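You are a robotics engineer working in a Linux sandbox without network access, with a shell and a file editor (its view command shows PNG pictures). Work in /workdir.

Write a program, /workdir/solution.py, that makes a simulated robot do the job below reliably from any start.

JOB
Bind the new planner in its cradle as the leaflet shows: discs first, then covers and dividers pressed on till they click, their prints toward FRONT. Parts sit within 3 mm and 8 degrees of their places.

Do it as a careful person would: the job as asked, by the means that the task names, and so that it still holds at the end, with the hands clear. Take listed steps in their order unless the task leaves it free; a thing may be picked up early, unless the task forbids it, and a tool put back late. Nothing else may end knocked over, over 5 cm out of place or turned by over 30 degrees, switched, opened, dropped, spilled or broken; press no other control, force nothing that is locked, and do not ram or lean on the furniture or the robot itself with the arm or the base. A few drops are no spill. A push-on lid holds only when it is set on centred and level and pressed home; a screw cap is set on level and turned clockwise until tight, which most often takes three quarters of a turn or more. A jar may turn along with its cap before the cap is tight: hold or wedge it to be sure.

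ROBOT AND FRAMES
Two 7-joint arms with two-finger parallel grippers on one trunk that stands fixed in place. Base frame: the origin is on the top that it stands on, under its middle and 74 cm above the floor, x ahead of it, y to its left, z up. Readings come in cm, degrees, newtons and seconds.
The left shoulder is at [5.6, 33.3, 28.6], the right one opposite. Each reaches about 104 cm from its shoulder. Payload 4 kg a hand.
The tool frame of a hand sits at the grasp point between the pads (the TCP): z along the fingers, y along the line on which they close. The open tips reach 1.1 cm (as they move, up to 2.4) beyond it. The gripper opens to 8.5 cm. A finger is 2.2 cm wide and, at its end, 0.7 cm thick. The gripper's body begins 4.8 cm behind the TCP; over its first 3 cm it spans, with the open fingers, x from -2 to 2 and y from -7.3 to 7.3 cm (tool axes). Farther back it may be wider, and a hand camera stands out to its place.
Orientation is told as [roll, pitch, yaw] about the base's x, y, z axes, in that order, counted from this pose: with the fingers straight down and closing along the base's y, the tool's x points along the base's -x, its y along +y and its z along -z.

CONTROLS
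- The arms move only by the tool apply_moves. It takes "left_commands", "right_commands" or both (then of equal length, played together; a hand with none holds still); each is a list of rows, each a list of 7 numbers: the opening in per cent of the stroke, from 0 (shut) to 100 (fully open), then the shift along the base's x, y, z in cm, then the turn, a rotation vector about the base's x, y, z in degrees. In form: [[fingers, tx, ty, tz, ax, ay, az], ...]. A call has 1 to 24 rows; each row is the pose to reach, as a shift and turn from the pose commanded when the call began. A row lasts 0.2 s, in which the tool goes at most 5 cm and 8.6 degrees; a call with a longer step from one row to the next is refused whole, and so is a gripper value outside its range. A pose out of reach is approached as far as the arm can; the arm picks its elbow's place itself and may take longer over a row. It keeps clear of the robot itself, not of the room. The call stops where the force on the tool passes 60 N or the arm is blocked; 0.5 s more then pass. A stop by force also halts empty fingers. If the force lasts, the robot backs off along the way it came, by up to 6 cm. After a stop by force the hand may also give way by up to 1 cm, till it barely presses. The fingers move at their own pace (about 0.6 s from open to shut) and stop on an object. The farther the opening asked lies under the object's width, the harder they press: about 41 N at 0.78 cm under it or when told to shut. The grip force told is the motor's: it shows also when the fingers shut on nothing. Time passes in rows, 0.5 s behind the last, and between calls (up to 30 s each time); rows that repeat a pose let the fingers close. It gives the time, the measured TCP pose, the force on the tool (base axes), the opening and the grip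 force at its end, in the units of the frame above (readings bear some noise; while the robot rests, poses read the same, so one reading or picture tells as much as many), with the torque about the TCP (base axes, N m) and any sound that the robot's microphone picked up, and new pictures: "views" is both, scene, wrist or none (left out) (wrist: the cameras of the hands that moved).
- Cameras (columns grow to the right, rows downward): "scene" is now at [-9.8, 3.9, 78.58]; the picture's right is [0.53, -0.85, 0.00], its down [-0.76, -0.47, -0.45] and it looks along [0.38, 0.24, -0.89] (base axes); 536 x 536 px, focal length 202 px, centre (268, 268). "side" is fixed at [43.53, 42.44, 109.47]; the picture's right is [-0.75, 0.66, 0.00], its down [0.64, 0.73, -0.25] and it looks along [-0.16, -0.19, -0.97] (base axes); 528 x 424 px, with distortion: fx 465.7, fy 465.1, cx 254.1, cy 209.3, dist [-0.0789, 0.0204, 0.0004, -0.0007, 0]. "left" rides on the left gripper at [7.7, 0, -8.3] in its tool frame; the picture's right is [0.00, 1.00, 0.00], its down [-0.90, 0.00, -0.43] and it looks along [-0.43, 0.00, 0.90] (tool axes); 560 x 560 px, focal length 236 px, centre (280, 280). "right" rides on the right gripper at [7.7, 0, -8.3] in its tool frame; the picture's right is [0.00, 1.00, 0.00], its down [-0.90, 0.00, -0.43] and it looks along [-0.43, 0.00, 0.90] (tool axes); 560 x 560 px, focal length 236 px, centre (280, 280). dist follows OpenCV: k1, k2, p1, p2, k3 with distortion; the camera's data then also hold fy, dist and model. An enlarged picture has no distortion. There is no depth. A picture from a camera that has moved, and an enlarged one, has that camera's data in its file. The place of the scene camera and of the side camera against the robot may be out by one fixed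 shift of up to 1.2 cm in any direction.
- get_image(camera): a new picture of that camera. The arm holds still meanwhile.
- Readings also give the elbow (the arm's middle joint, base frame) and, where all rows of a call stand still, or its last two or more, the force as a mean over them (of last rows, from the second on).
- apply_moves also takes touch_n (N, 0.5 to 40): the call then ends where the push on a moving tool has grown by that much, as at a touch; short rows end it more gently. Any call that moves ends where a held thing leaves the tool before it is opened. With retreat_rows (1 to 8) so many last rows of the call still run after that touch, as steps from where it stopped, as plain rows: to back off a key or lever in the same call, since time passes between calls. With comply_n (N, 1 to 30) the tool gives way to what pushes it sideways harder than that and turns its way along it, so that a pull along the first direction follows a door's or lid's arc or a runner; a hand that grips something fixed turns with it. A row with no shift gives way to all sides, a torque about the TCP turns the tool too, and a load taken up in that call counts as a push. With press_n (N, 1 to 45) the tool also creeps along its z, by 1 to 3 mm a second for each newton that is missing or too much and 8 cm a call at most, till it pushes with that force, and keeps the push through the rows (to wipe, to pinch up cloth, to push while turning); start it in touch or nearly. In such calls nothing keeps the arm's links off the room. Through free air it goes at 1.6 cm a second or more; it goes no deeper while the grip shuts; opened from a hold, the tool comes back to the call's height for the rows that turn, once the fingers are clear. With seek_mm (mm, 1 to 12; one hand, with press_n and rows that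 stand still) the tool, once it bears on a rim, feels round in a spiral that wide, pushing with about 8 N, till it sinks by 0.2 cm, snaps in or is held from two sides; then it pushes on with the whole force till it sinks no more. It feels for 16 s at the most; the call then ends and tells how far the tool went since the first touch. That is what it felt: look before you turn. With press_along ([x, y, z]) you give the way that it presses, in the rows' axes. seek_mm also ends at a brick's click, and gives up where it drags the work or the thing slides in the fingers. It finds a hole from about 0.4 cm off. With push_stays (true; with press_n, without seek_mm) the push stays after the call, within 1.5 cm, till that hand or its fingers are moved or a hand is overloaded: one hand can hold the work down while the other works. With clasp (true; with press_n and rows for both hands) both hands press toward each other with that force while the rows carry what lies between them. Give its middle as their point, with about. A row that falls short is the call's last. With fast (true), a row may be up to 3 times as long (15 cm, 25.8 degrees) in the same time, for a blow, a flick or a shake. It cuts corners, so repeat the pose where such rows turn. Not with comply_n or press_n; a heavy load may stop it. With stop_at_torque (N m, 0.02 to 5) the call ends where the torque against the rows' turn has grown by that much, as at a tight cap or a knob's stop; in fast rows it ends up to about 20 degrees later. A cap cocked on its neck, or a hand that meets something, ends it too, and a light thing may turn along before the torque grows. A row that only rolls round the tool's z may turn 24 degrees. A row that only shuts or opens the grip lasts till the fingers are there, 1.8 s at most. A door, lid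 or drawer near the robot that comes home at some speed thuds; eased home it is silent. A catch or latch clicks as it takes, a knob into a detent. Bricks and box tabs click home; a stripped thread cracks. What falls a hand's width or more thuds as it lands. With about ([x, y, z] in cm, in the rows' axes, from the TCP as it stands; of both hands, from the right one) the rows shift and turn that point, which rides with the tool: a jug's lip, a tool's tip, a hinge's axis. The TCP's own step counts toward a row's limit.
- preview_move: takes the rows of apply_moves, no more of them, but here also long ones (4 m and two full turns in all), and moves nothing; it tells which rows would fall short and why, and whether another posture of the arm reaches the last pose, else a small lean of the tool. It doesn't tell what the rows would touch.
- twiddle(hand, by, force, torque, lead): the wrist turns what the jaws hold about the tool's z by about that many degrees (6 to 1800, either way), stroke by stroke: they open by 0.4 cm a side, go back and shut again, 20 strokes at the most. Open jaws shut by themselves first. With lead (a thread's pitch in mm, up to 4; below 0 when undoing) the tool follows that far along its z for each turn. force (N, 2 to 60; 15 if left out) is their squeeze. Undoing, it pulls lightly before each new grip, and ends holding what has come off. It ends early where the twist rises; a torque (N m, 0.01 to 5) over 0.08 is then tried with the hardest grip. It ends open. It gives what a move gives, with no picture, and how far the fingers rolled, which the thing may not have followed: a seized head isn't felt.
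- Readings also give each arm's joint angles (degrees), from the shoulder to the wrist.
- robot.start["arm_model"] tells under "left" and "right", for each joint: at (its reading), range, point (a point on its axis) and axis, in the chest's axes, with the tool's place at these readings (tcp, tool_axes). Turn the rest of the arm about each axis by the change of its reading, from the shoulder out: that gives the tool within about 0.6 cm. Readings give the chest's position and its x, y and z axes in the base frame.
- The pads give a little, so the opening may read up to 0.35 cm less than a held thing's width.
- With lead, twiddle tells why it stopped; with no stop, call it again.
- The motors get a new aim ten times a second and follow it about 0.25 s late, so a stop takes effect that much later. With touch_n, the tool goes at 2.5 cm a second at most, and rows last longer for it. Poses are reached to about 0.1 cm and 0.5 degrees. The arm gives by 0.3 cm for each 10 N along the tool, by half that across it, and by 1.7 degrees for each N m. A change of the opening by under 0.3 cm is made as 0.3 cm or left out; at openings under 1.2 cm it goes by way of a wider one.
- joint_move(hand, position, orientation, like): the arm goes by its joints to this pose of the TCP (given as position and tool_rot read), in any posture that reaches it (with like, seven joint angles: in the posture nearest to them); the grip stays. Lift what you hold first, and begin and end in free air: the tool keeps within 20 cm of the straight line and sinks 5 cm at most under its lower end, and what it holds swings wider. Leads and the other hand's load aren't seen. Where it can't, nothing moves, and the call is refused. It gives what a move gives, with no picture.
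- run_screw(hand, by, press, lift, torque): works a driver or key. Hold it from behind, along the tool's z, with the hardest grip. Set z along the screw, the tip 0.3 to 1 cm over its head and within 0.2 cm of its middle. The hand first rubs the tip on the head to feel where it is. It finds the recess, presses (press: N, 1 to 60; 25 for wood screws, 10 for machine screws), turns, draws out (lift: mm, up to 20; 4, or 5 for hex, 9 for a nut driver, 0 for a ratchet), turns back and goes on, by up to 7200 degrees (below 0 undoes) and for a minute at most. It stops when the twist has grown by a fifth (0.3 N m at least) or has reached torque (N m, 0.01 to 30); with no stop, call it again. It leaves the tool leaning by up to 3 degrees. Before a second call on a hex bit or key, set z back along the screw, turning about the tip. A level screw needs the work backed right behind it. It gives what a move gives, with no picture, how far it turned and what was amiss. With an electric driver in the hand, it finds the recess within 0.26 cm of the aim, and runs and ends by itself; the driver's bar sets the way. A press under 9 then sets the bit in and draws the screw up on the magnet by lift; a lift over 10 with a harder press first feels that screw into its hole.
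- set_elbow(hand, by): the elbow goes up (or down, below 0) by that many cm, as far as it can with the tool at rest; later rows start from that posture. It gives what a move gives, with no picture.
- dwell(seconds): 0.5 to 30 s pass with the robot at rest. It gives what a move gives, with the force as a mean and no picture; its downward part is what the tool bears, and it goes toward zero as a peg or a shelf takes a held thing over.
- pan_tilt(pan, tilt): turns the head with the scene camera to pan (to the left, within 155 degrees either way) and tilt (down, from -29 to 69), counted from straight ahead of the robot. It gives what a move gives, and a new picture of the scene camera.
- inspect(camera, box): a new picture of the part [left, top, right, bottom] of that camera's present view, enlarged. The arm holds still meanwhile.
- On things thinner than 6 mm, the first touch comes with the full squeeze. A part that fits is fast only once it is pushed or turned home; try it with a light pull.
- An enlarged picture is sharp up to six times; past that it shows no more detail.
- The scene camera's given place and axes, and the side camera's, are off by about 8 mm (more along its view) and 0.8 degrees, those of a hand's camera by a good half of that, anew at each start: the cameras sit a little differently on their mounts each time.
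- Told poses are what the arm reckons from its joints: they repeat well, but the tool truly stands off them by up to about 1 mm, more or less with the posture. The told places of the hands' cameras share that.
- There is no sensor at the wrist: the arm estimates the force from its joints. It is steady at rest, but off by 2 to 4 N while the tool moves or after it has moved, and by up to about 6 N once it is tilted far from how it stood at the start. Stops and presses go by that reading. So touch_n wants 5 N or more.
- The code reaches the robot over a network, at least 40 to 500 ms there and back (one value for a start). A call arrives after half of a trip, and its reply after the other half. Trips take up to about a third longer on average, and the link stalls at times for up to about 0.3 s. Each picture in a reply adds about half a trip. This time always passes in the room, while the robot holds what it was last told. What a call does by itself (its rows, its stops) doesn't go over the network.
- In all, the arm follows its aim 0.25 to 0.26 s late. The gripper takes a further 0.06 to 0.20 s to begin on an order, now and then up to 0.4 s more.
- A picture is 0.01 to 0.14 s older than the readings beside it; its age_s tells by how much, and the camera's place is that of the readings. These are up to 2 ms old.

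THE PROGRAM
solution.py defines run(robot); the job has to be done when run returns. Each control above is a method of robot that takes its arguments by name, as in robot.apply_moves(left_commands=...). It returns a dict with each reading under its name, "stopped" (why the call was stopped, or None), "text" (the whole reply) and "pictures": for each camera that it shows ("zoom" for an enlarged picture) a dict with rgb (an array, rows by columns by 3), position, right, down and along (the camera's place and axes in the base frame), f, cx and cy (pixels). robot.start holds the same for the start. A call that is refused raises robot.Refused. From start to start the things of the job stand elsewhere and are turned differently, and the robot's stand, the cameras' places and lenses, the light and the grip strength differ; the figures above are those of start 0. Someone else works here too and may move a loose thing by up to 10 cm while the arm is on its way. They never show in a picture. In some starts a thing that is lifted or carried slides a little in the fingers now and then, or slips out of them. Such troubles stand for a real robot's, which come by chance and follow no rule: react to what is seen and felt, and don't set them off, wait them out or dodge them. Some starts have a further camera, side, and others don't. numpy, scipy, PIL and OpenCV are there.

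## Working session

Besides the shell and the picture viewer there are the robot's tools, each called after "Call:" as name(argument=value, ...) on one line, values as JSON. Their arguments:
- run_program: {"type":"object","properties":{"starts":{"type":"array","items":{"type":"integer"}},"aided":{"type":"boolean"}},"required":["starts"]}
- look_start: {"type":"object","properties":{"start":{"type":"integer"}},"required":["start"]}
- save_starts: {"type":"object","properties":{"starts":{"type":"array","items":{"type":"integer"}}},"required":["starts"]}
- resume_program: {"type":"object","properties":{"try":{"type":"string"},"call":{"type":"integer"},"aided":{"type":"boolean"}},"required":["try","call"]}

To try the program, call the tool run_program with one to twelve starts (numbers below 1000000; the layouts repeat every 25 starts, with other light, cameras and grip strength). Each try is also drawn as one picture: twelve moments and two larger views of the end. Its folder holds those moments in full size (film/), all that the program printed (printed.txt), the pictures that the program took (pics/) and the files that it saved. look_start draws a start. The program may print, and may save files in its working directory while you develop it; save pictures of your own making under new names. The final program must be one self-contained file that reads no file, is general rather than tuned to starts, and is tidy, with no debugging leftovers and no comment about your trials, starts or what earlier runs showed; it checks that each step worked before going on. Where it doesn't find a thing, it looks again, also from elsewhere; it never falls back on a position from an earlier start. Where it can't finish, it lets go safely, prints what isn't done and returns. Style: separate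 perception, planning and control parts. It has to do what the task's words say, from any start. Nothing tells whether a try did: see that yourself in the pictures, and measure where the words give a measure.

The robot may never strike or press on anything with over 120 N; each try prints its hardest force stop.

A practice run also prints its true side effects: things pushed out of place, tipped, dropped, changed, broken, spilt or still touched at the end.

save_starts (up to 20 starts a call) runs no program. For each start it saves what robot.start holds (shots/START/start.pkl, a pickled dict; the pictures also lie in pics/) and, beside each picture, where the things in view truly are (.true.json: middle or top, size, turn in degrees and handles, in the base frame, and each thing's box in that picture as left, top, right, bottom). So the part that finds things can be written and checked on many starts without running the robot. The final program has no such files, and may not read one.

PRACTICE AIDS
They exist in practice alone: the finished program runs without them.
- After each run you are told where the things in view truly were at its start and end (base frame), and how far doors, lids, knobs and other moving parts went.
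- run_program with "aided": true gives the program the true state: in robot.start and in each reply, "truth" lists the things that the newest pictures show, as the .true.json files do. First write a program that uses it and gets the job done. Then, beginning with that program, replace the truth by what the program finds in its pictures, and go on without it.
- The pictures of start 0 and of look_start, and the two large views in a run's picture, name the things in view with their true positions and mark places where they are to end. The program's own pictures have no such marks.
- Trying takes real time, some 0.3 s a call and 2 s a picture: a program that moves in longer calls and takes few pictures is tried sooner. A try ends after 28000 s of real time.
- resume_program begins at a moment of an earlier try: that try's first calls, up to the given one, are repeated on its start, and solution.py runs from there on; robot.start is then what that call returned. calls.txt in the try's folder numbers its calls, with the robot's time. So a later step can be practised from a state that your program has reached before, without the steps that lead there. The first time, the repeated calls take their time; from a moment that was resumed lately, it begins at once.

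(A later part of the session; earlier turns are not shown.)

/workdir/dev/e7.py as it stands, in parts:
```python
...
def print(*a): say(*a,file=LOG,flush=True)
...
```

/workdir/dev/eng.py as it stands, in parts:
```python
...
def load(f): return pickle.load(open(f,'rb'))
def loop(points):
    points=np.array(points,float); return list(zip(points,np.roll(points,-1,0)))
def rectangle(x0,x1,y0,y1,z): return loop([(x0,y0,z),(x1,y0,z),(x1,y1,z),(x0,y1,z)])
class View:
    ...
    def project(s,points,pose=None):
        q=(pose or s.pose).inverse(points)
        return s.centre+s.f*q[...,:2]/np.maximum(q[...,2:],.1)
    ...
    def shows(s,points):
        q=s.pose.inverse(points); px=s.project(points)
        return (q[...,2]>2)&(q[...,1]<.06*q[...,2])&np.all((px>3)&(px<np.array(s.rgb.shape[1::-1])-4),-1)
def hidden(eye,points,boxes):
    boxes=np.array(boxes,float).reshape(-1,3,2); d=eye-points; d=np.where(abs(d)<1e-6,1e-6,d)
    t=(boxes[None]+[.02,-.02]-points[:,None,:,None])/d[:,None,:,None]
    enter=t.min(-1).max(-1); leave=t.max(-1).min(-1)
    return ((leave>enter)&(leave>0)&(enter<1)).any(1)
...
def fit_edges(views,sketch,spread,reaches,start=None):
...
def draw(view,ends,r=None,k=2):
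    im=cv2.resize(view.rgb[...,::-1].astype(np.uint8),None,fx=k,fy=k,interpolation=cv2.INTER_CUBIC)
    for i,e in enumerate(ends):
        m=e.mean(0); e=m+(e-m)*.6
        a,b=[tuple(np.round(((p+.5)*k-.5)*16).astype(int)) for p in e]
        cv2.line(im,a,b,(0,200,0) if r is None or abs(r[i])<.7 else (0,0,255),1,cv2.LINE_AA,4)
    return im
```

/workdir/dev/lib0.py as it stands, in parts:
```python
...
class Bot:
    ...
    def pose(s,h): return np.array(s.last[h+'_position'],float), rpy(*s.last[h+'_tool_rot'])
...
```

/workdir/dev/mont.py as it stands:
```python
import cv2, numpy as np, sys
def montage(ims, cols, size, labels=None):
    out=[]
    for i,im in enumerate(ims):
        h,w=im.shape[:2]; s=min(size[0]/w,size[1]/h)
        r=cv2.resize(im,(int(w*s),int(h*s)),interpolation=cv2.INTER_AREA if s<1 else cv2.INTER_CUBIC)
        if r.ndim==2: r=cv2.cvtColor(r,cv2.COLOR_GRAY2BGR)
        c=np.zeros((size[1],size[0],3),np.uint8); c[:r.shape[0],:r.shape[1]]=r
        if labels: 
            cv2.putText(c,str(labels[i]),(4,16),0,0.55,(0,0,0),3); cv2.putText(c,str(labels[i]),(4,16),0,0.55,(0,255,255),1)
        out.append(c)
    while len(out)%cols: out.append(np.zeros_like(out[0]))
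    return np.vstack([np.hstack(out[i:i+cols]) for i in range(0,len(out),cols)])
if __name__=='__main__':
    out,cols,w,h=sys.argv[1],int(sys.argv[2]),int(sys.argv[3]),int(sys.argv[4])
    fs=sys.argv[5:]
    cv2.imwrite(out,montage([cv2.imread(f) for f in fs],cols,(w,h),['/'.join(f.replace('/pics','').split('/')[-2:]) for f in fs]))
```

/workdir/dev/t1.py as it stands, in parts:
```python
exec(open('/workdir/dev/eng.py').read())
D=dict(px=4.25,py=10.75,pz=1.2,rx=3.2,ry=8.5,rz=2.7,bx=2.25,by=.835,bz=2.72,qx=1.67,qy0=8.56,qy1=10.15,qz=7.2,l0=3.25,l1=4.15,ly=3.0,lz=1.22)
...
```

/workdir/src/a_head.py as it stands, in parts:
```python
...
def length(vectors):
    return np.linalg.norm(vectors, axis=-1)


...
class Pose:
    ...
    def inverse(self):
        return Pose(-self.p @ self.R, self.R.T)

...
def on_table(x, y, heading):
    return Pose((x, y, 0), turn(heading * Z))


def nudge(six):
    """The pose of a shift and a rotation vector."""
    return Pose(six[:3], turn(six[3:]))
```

View /workdir/dev/m.png

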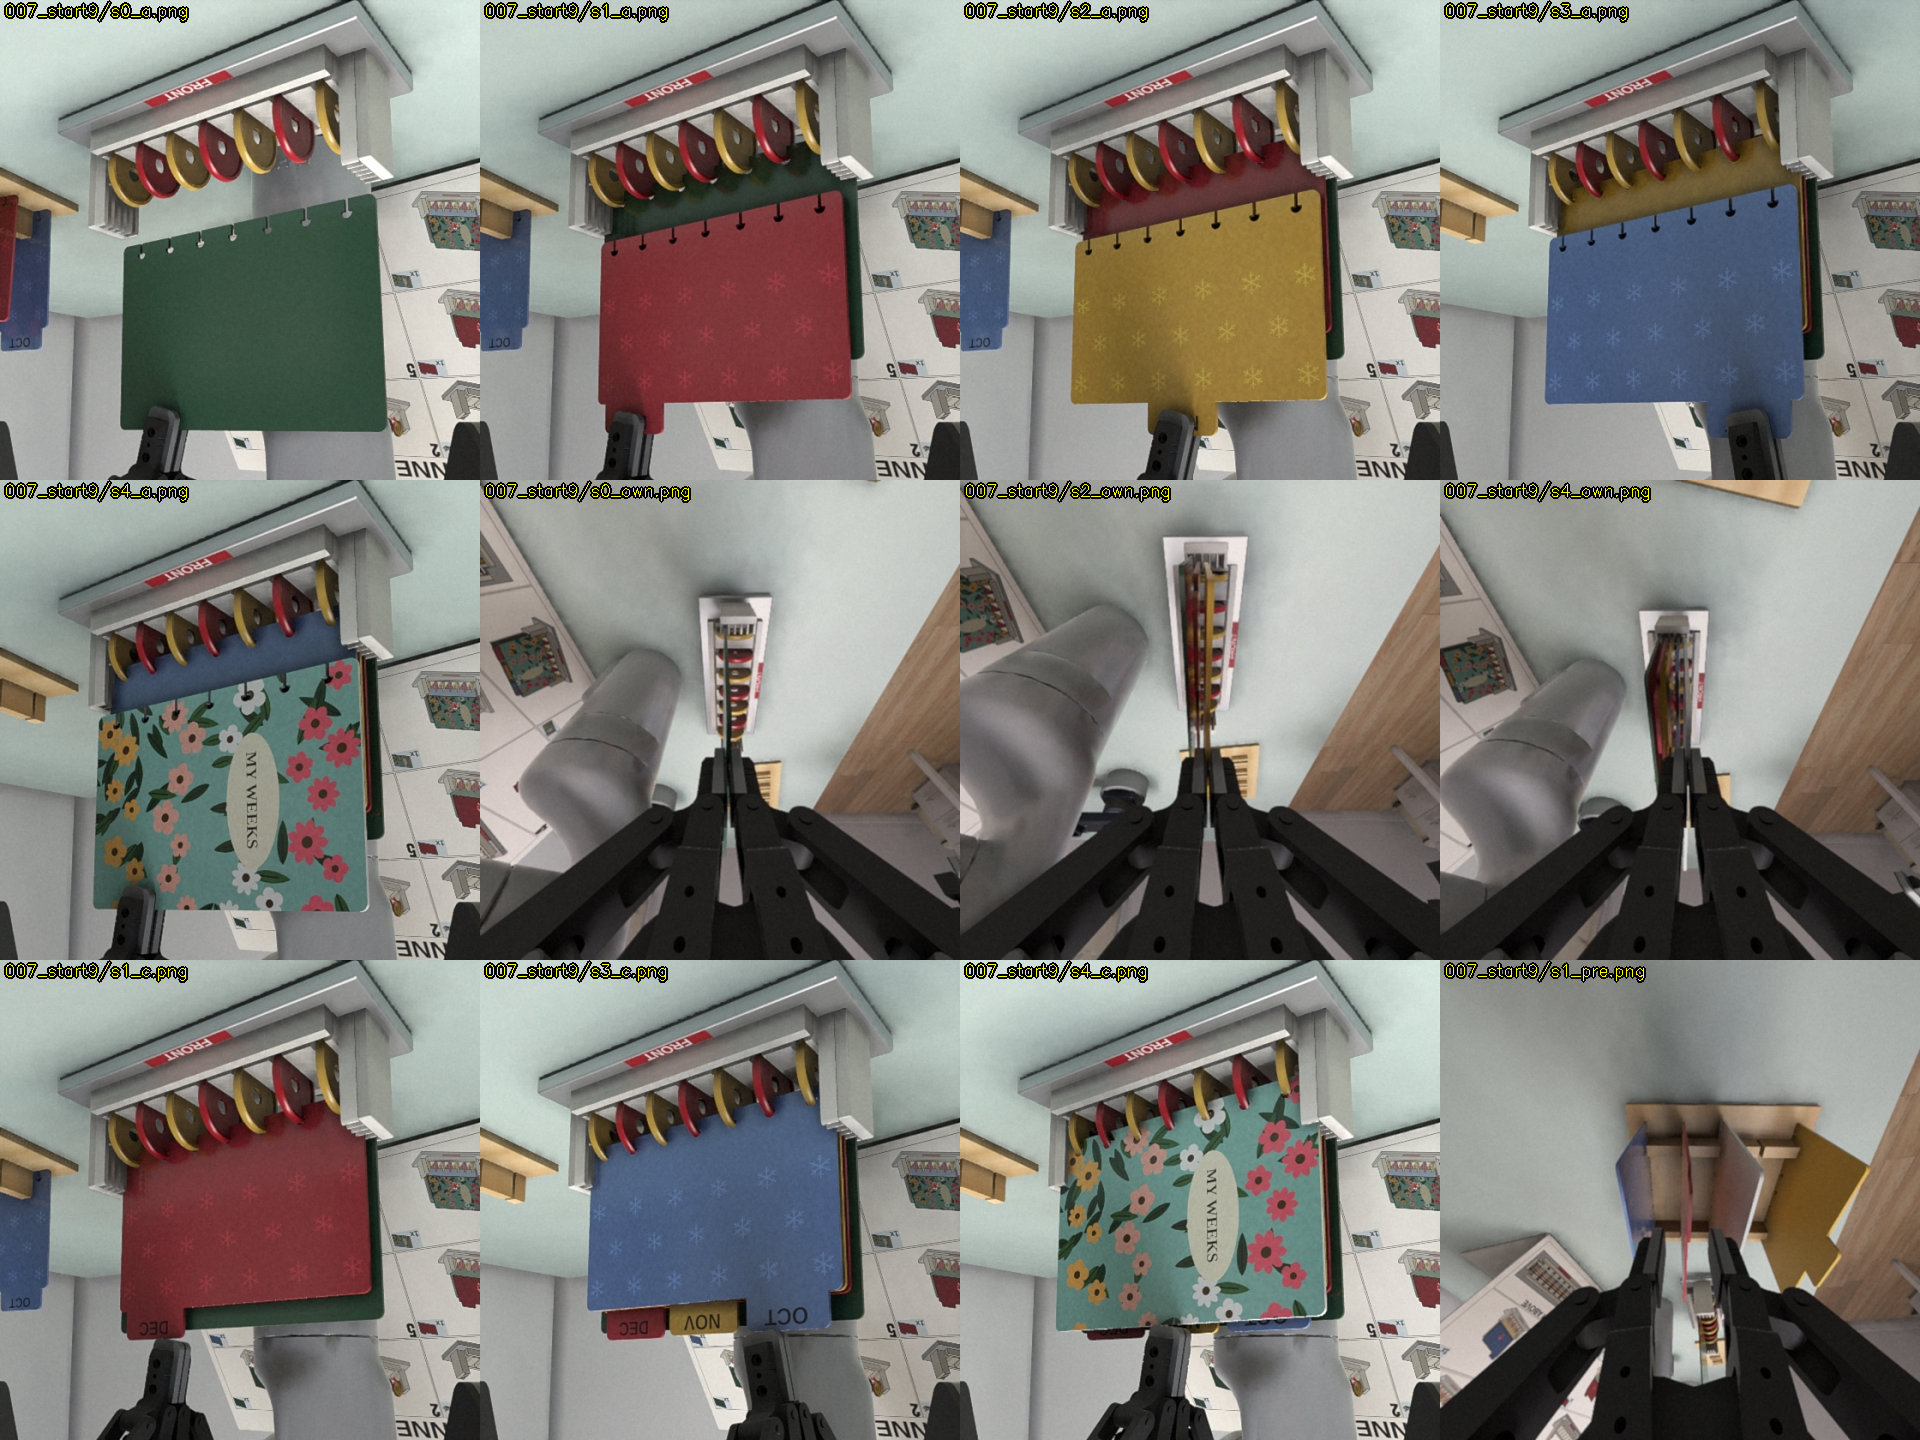

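```bash
cd /workdir && cat > dev/t2.py <<'EOF'
exec(open('/workdir/dev/eng.py').read())
np.set_printoptions(suppress=True,linewidth=160)
D=dict(px=4.17,py=10.68,pz=1.15,rx=3.2,ry=8.5,rz=2.7,ri=2.45,qx=1.67,qy0=8.53,qy1=10.1,qz=7.2,l0=3.28,l1=4.17,ly=3.0,lz=1.25,fz=1.2)
def model(d):
    g=type('g',(),d); E=[]
    E+=rectangle(-g.px,g.px,-g.py,g.py,g.pz)+rectangle(g.l0,g.l1,-g.ly,g.ly,g.lz)
    E+=loop([(g.rx,-g.ry,g.rz),(g.rx,g.ry,g.rz),(g.rx,g.ry,g.fz),(g.rx,-g.ry,g.fz)])+[((g.ri,-g.ry,g.rz),(g.ri,g.ry,g.rz))]
    B=[(-g.px,g.px,-g.py,g.py,0,g.pz),(-g.rx,g.rx,-g.ry,g.ry,0,g.rz),(-1.4,1.4,-9,9,0,21)]
    for s in(-1,1):
        y0,y1=sorted((s*g.qy0,s*g.qy1)); B.append((-g.qx,g.qx,y0,y1,0,g.qz))
        for z in (g.qz,g.fz): E+=[((-g.qx,s*g.qy1,z),(g.qx,s*g.qy1,z))]+[((t*g.qx,y0,z),(t*g.qx,y1,z)) for t in(-1,1)]
        E+=[((t*g.qx,s*y,1.3),(t*g.qx,s*y,g.qz)) for t in(-1,1) for y in(g.qy0,g.qy1)]
    return np.array(E,float),B
def cutter(E0):
    cnt=np.maximum(1,np.round(length(E0[:,1]-E0[:,0])/1.3)).astype(int)
    idx=np.repeat(np.arange(len(E0)),cnt); fr=np.concatenate([[(i/n,(i+1)/n) for i in range(n)] for n in cnt])
    return lambda E:E[idx][:,:1]+fr[...,None]*(E[idx][:,1:]-E[idx][:,:1])
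E0,B=model(D); cut=cutter(E0); P0=cut(E0)
def sheet(w,h,H=None,t0=0,t1=0):
    pts=[(-w,0),(w,0),(w,h)]+([(t1,h),(t1,H),(t0,H),(t0,h)] if H else [])+[(-w,h)]
    return np.array(loop([(.1,a,b) for a,b in pts]))
S=[(9.3,12.8),(8.9,11.1,13.1,3.3,8.3),(8.9,11.1,13.0,-2.5,2.5),(8.9,11.1,13.1,-8.3,-3.3),(9.3,12.8)]
C=on_table(18,33,0); ims=[]
for i in range(5):
  for tag,z in(('a',8),('b',4.6),('c',4.5)):
    v=View(load(f'runs/007_start9/s{i}_{tag}.pkl'))
    vis=v.shows(C(P0)).all(1)&~hidden(C.inverse(v.pose.p),P0[:,0]*.8+.2*P0[:,1],B)&~hidden(C.inverse(v.pose.p),P0[:,0]*.2+.8*P0[:,1],B)
    sk=lambda x:[v.project(C(P0[vis]),v.told@nudge(x))]
    x,q=fit_edges([v],sk,[.5,.5,.5,.6,.6,.6],(16,12,8,5,3,3)); r=fit_edges.last['r']; v.pose=v.told@nudge(x)
    c2=cutter(sheet(*S[i])); nd=len(S[i])
    sk2=lambda y:[v.project((C@nudge([(i-2)*.635,y[0],z+y[1],y[2],0,0]))(c2(sheet(*(S[i]+y[3:])))))]
    y,q2=fit_edges([v],sk2,[.5,.5,2]+[.2 if tag=='a' else .001]*nd,(12,8,5,3,3) if tag=='a' else (4,3,3))
    print(i,tag,x.round(2),round(q,2),y[:3].round(2),(S[i]+y[3:]).round(2),round(q2,2))
    if (i,tag) in((1,'a'),(4,'a')): ims.append(draw(v,np.concatenate(sk(x)+sk2(y)),np.r_[r,fit_edges.last['r']]))
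cv2.imwrite('dev/m.png',montage(ims,2,(950,950)))
EOF
python3 dev/t2.py; grep "J->" runs/010_start{0,1,6,16}/log.txt | cut -c1-220
```

```text
0 a [-0.31  0.3  -0.4   0.23  0.02  0.03] 0.81 [0.02 0.07 0.07] [ 9.34 12.82] 1.0
0 b [-0.3   0.28 -0.4   0.2   0.    0.02] 0.78 [-0.06 -0.16 -0.18] [ 9.3 12.8] 0.71
0 c [-0.28  0.27 -0.4   0.18 -0.01  0.  ] 0.82 [-0.09 -0.18 -0.17] [ 9.3 12.8] 0.71
1 a [-0.29  0.29 -0.4   0.21  0.01  0.  ] 0.81 [ 0.09 -0.02  0.11] [ 8.91 11.25 13.13  3.26  8.2 ] 0.92
1 b [-0.3   0.28 -0.4   0.21  0.01  0.02] 0.8 [-0.02  0.03  0.22] [ 8.9 11.1 13.1  3.3  8.3] 0.72
1 c [-0.26  0.27 -0.39  0.19 -0.04  0.  ] 0.79 [0.01 0.03 0.05] [ 8.9 11.1 13.1  3.3  8.3] 0.58
2 a [-0.29  0.28 -0.41  0.2  -0.    0.01] 0.81 [ 0.05  0.1  -0.14] [ 8.94 11.14 13.05 -2.43  2.46] 0.9
2 b [-0.29  0.27 -0.4   0.19 -0.01  0.02] 0.84 [-0.09  0.12 -0.32] [ 8.9 11.1 13.  -2.5  2.5] 0.62
2 c [-0.25  0.25 -0.4   0.16 -0.05  0.02] 0.79 [-0.    0.11  0.22] [ 8.9 11.1 13.  -2.5  2.5] 0.58
3 a [-0.31  0.27 -0.39  0.2  -0.    0.09] 0.79 [-0.03  0.02 -0.28] [ 8.95 11.24 13.15 -8.25 -3.32] 0.96
3 b [-0.26  0.25 -0.37  0.16 -0.06  0.07] 0.8 [-0.16  0.05 -0.27] [ 8.9 11.1 13.1 -8.3 -3.3] 0.6
3 c [-0.27  0.25 -0.41  0.15 -0.04  0.05] 0.78 [-0.16  0.04 -0.32] [ 8.9 11.1 13.1 -8.3 -3.3] 0.56
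4 a [-0.27  0.28 -0.4   0.21 -0.03 -0.01] 0.79 [-0.11 -0.01 -0.02] [ 9.39 12.84] 0.88
4 b [-0.28  0.27 -0.39  0.19 -0.02  0.03] 0.8 [-0.03 -0.11 -0.44] [ 9.3 12.8] 0.71
4 c [-0.28  0.27 -0.4   0.18 -0.02  0.02] 0.79 [-0.08 -0.14 -0.47] [ 9.3 12.8] 0.67
runs/010_start0/log.txt:left J-> [30. 33. 40.] at [29.96, 32.97, 40.02] [0.1, 0.1, -180.0] [-1.4, -10.3, -0.7, 98.5, -0.3, 91.7, 0.6] None
runs/010_start0/log.txt:right J-> [ 30. -33.  40.] at [30.0, -32.99, 39.97] [-0.2, -0.1, 179.9] [2.4, -10.2, 2.2, 98.5, 0.2, 91.8, -0.3] None
runs/010_start0/log.txt:right J-> [38.30227341  8.78419512 23.54678632] at [38.3, 8.82, 23.53] [0.0, -55.0, 144.9] [27.0, 49.3, -0.1, 68.8, -46.4, 93.8, -51.5] None
runs/010_start1/log.txt:left J-> [30. 33. 40.] at [29.96, 32.95, 39.99] [-0.1, 0.1, 179.8] [-0.7, -10.3, -0.4, 98.6, 0.0, 91.6, 0.5] None
runs/010_start1/log.txt:right J-> [ 30. -33.  40.] at [29.97, -33.01, 39.97] [-0.2, 0.1, -179.9] [1.5, -10.3, 1.6, 98.6, 0.1, 91.6, 0.1] None
runs/010_start1/log.txt:right J-> [38.30227341 18.78419512 23.54678632] at [38.24, 18.82, 23.53] [0.2, -55.0, 144.9] [34.5, 56.8, -1.3, 52.6, -49.5, 93.9, -63.2] None
runs/010_start6/log.txt:left J-> [30. 33. 40.] at [29.94, 33.03, 39.97] [-0.1, 0.2, -179.9] [2.3, -10.4, 1.9, 98.7, 0.5, 91.6, -0.5] None
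runs/010_start6/log.txt:right J-> [ 30. -33.  40.] at [30.02, -32.99, 39.98] [-0.1, -0.1, 179.9] [-1.9, -10.0, -1.2, 98.3, -0.3, 91.8, 0.6] None
runs/010_start6/log.txt:left J-> [ 38.30227341 -17.78419512  23.54678632] at [38.33, -17.81, 23.51] [-0.2, -55.0, -144.8] [33.5, 56.0, -1.9, 54.3, -48.8, 93.6, -62.2] None
runs/010_start16/log.txt:left J-> [30. 33. 40.] at [30.03, 32.99, 40.01] [0.1, 0.0, -179.9] [2.4, -10.2, 2.1, 98.4, 0.3, 91.8, -0.4] None
runs/010_start16/log.txt:right J-> [ 30. -33.  40.] at [30.02, -33.0, 39.98] [0.2, 0.1, 180.0] [-2.1, -10.2, -1.6, 98.5, -0.1, 91.6, 0.6] None
runs/010_start16/log.txt:left J-> [ 38.30227341 -12.78419512  23.54678632] at [38.28, -12.84, 23.49] [0.3, -54.7, -145.4] [29.9, 51.8, -1.4, 63.2, -47.2, 93.1, -56.0] None
```

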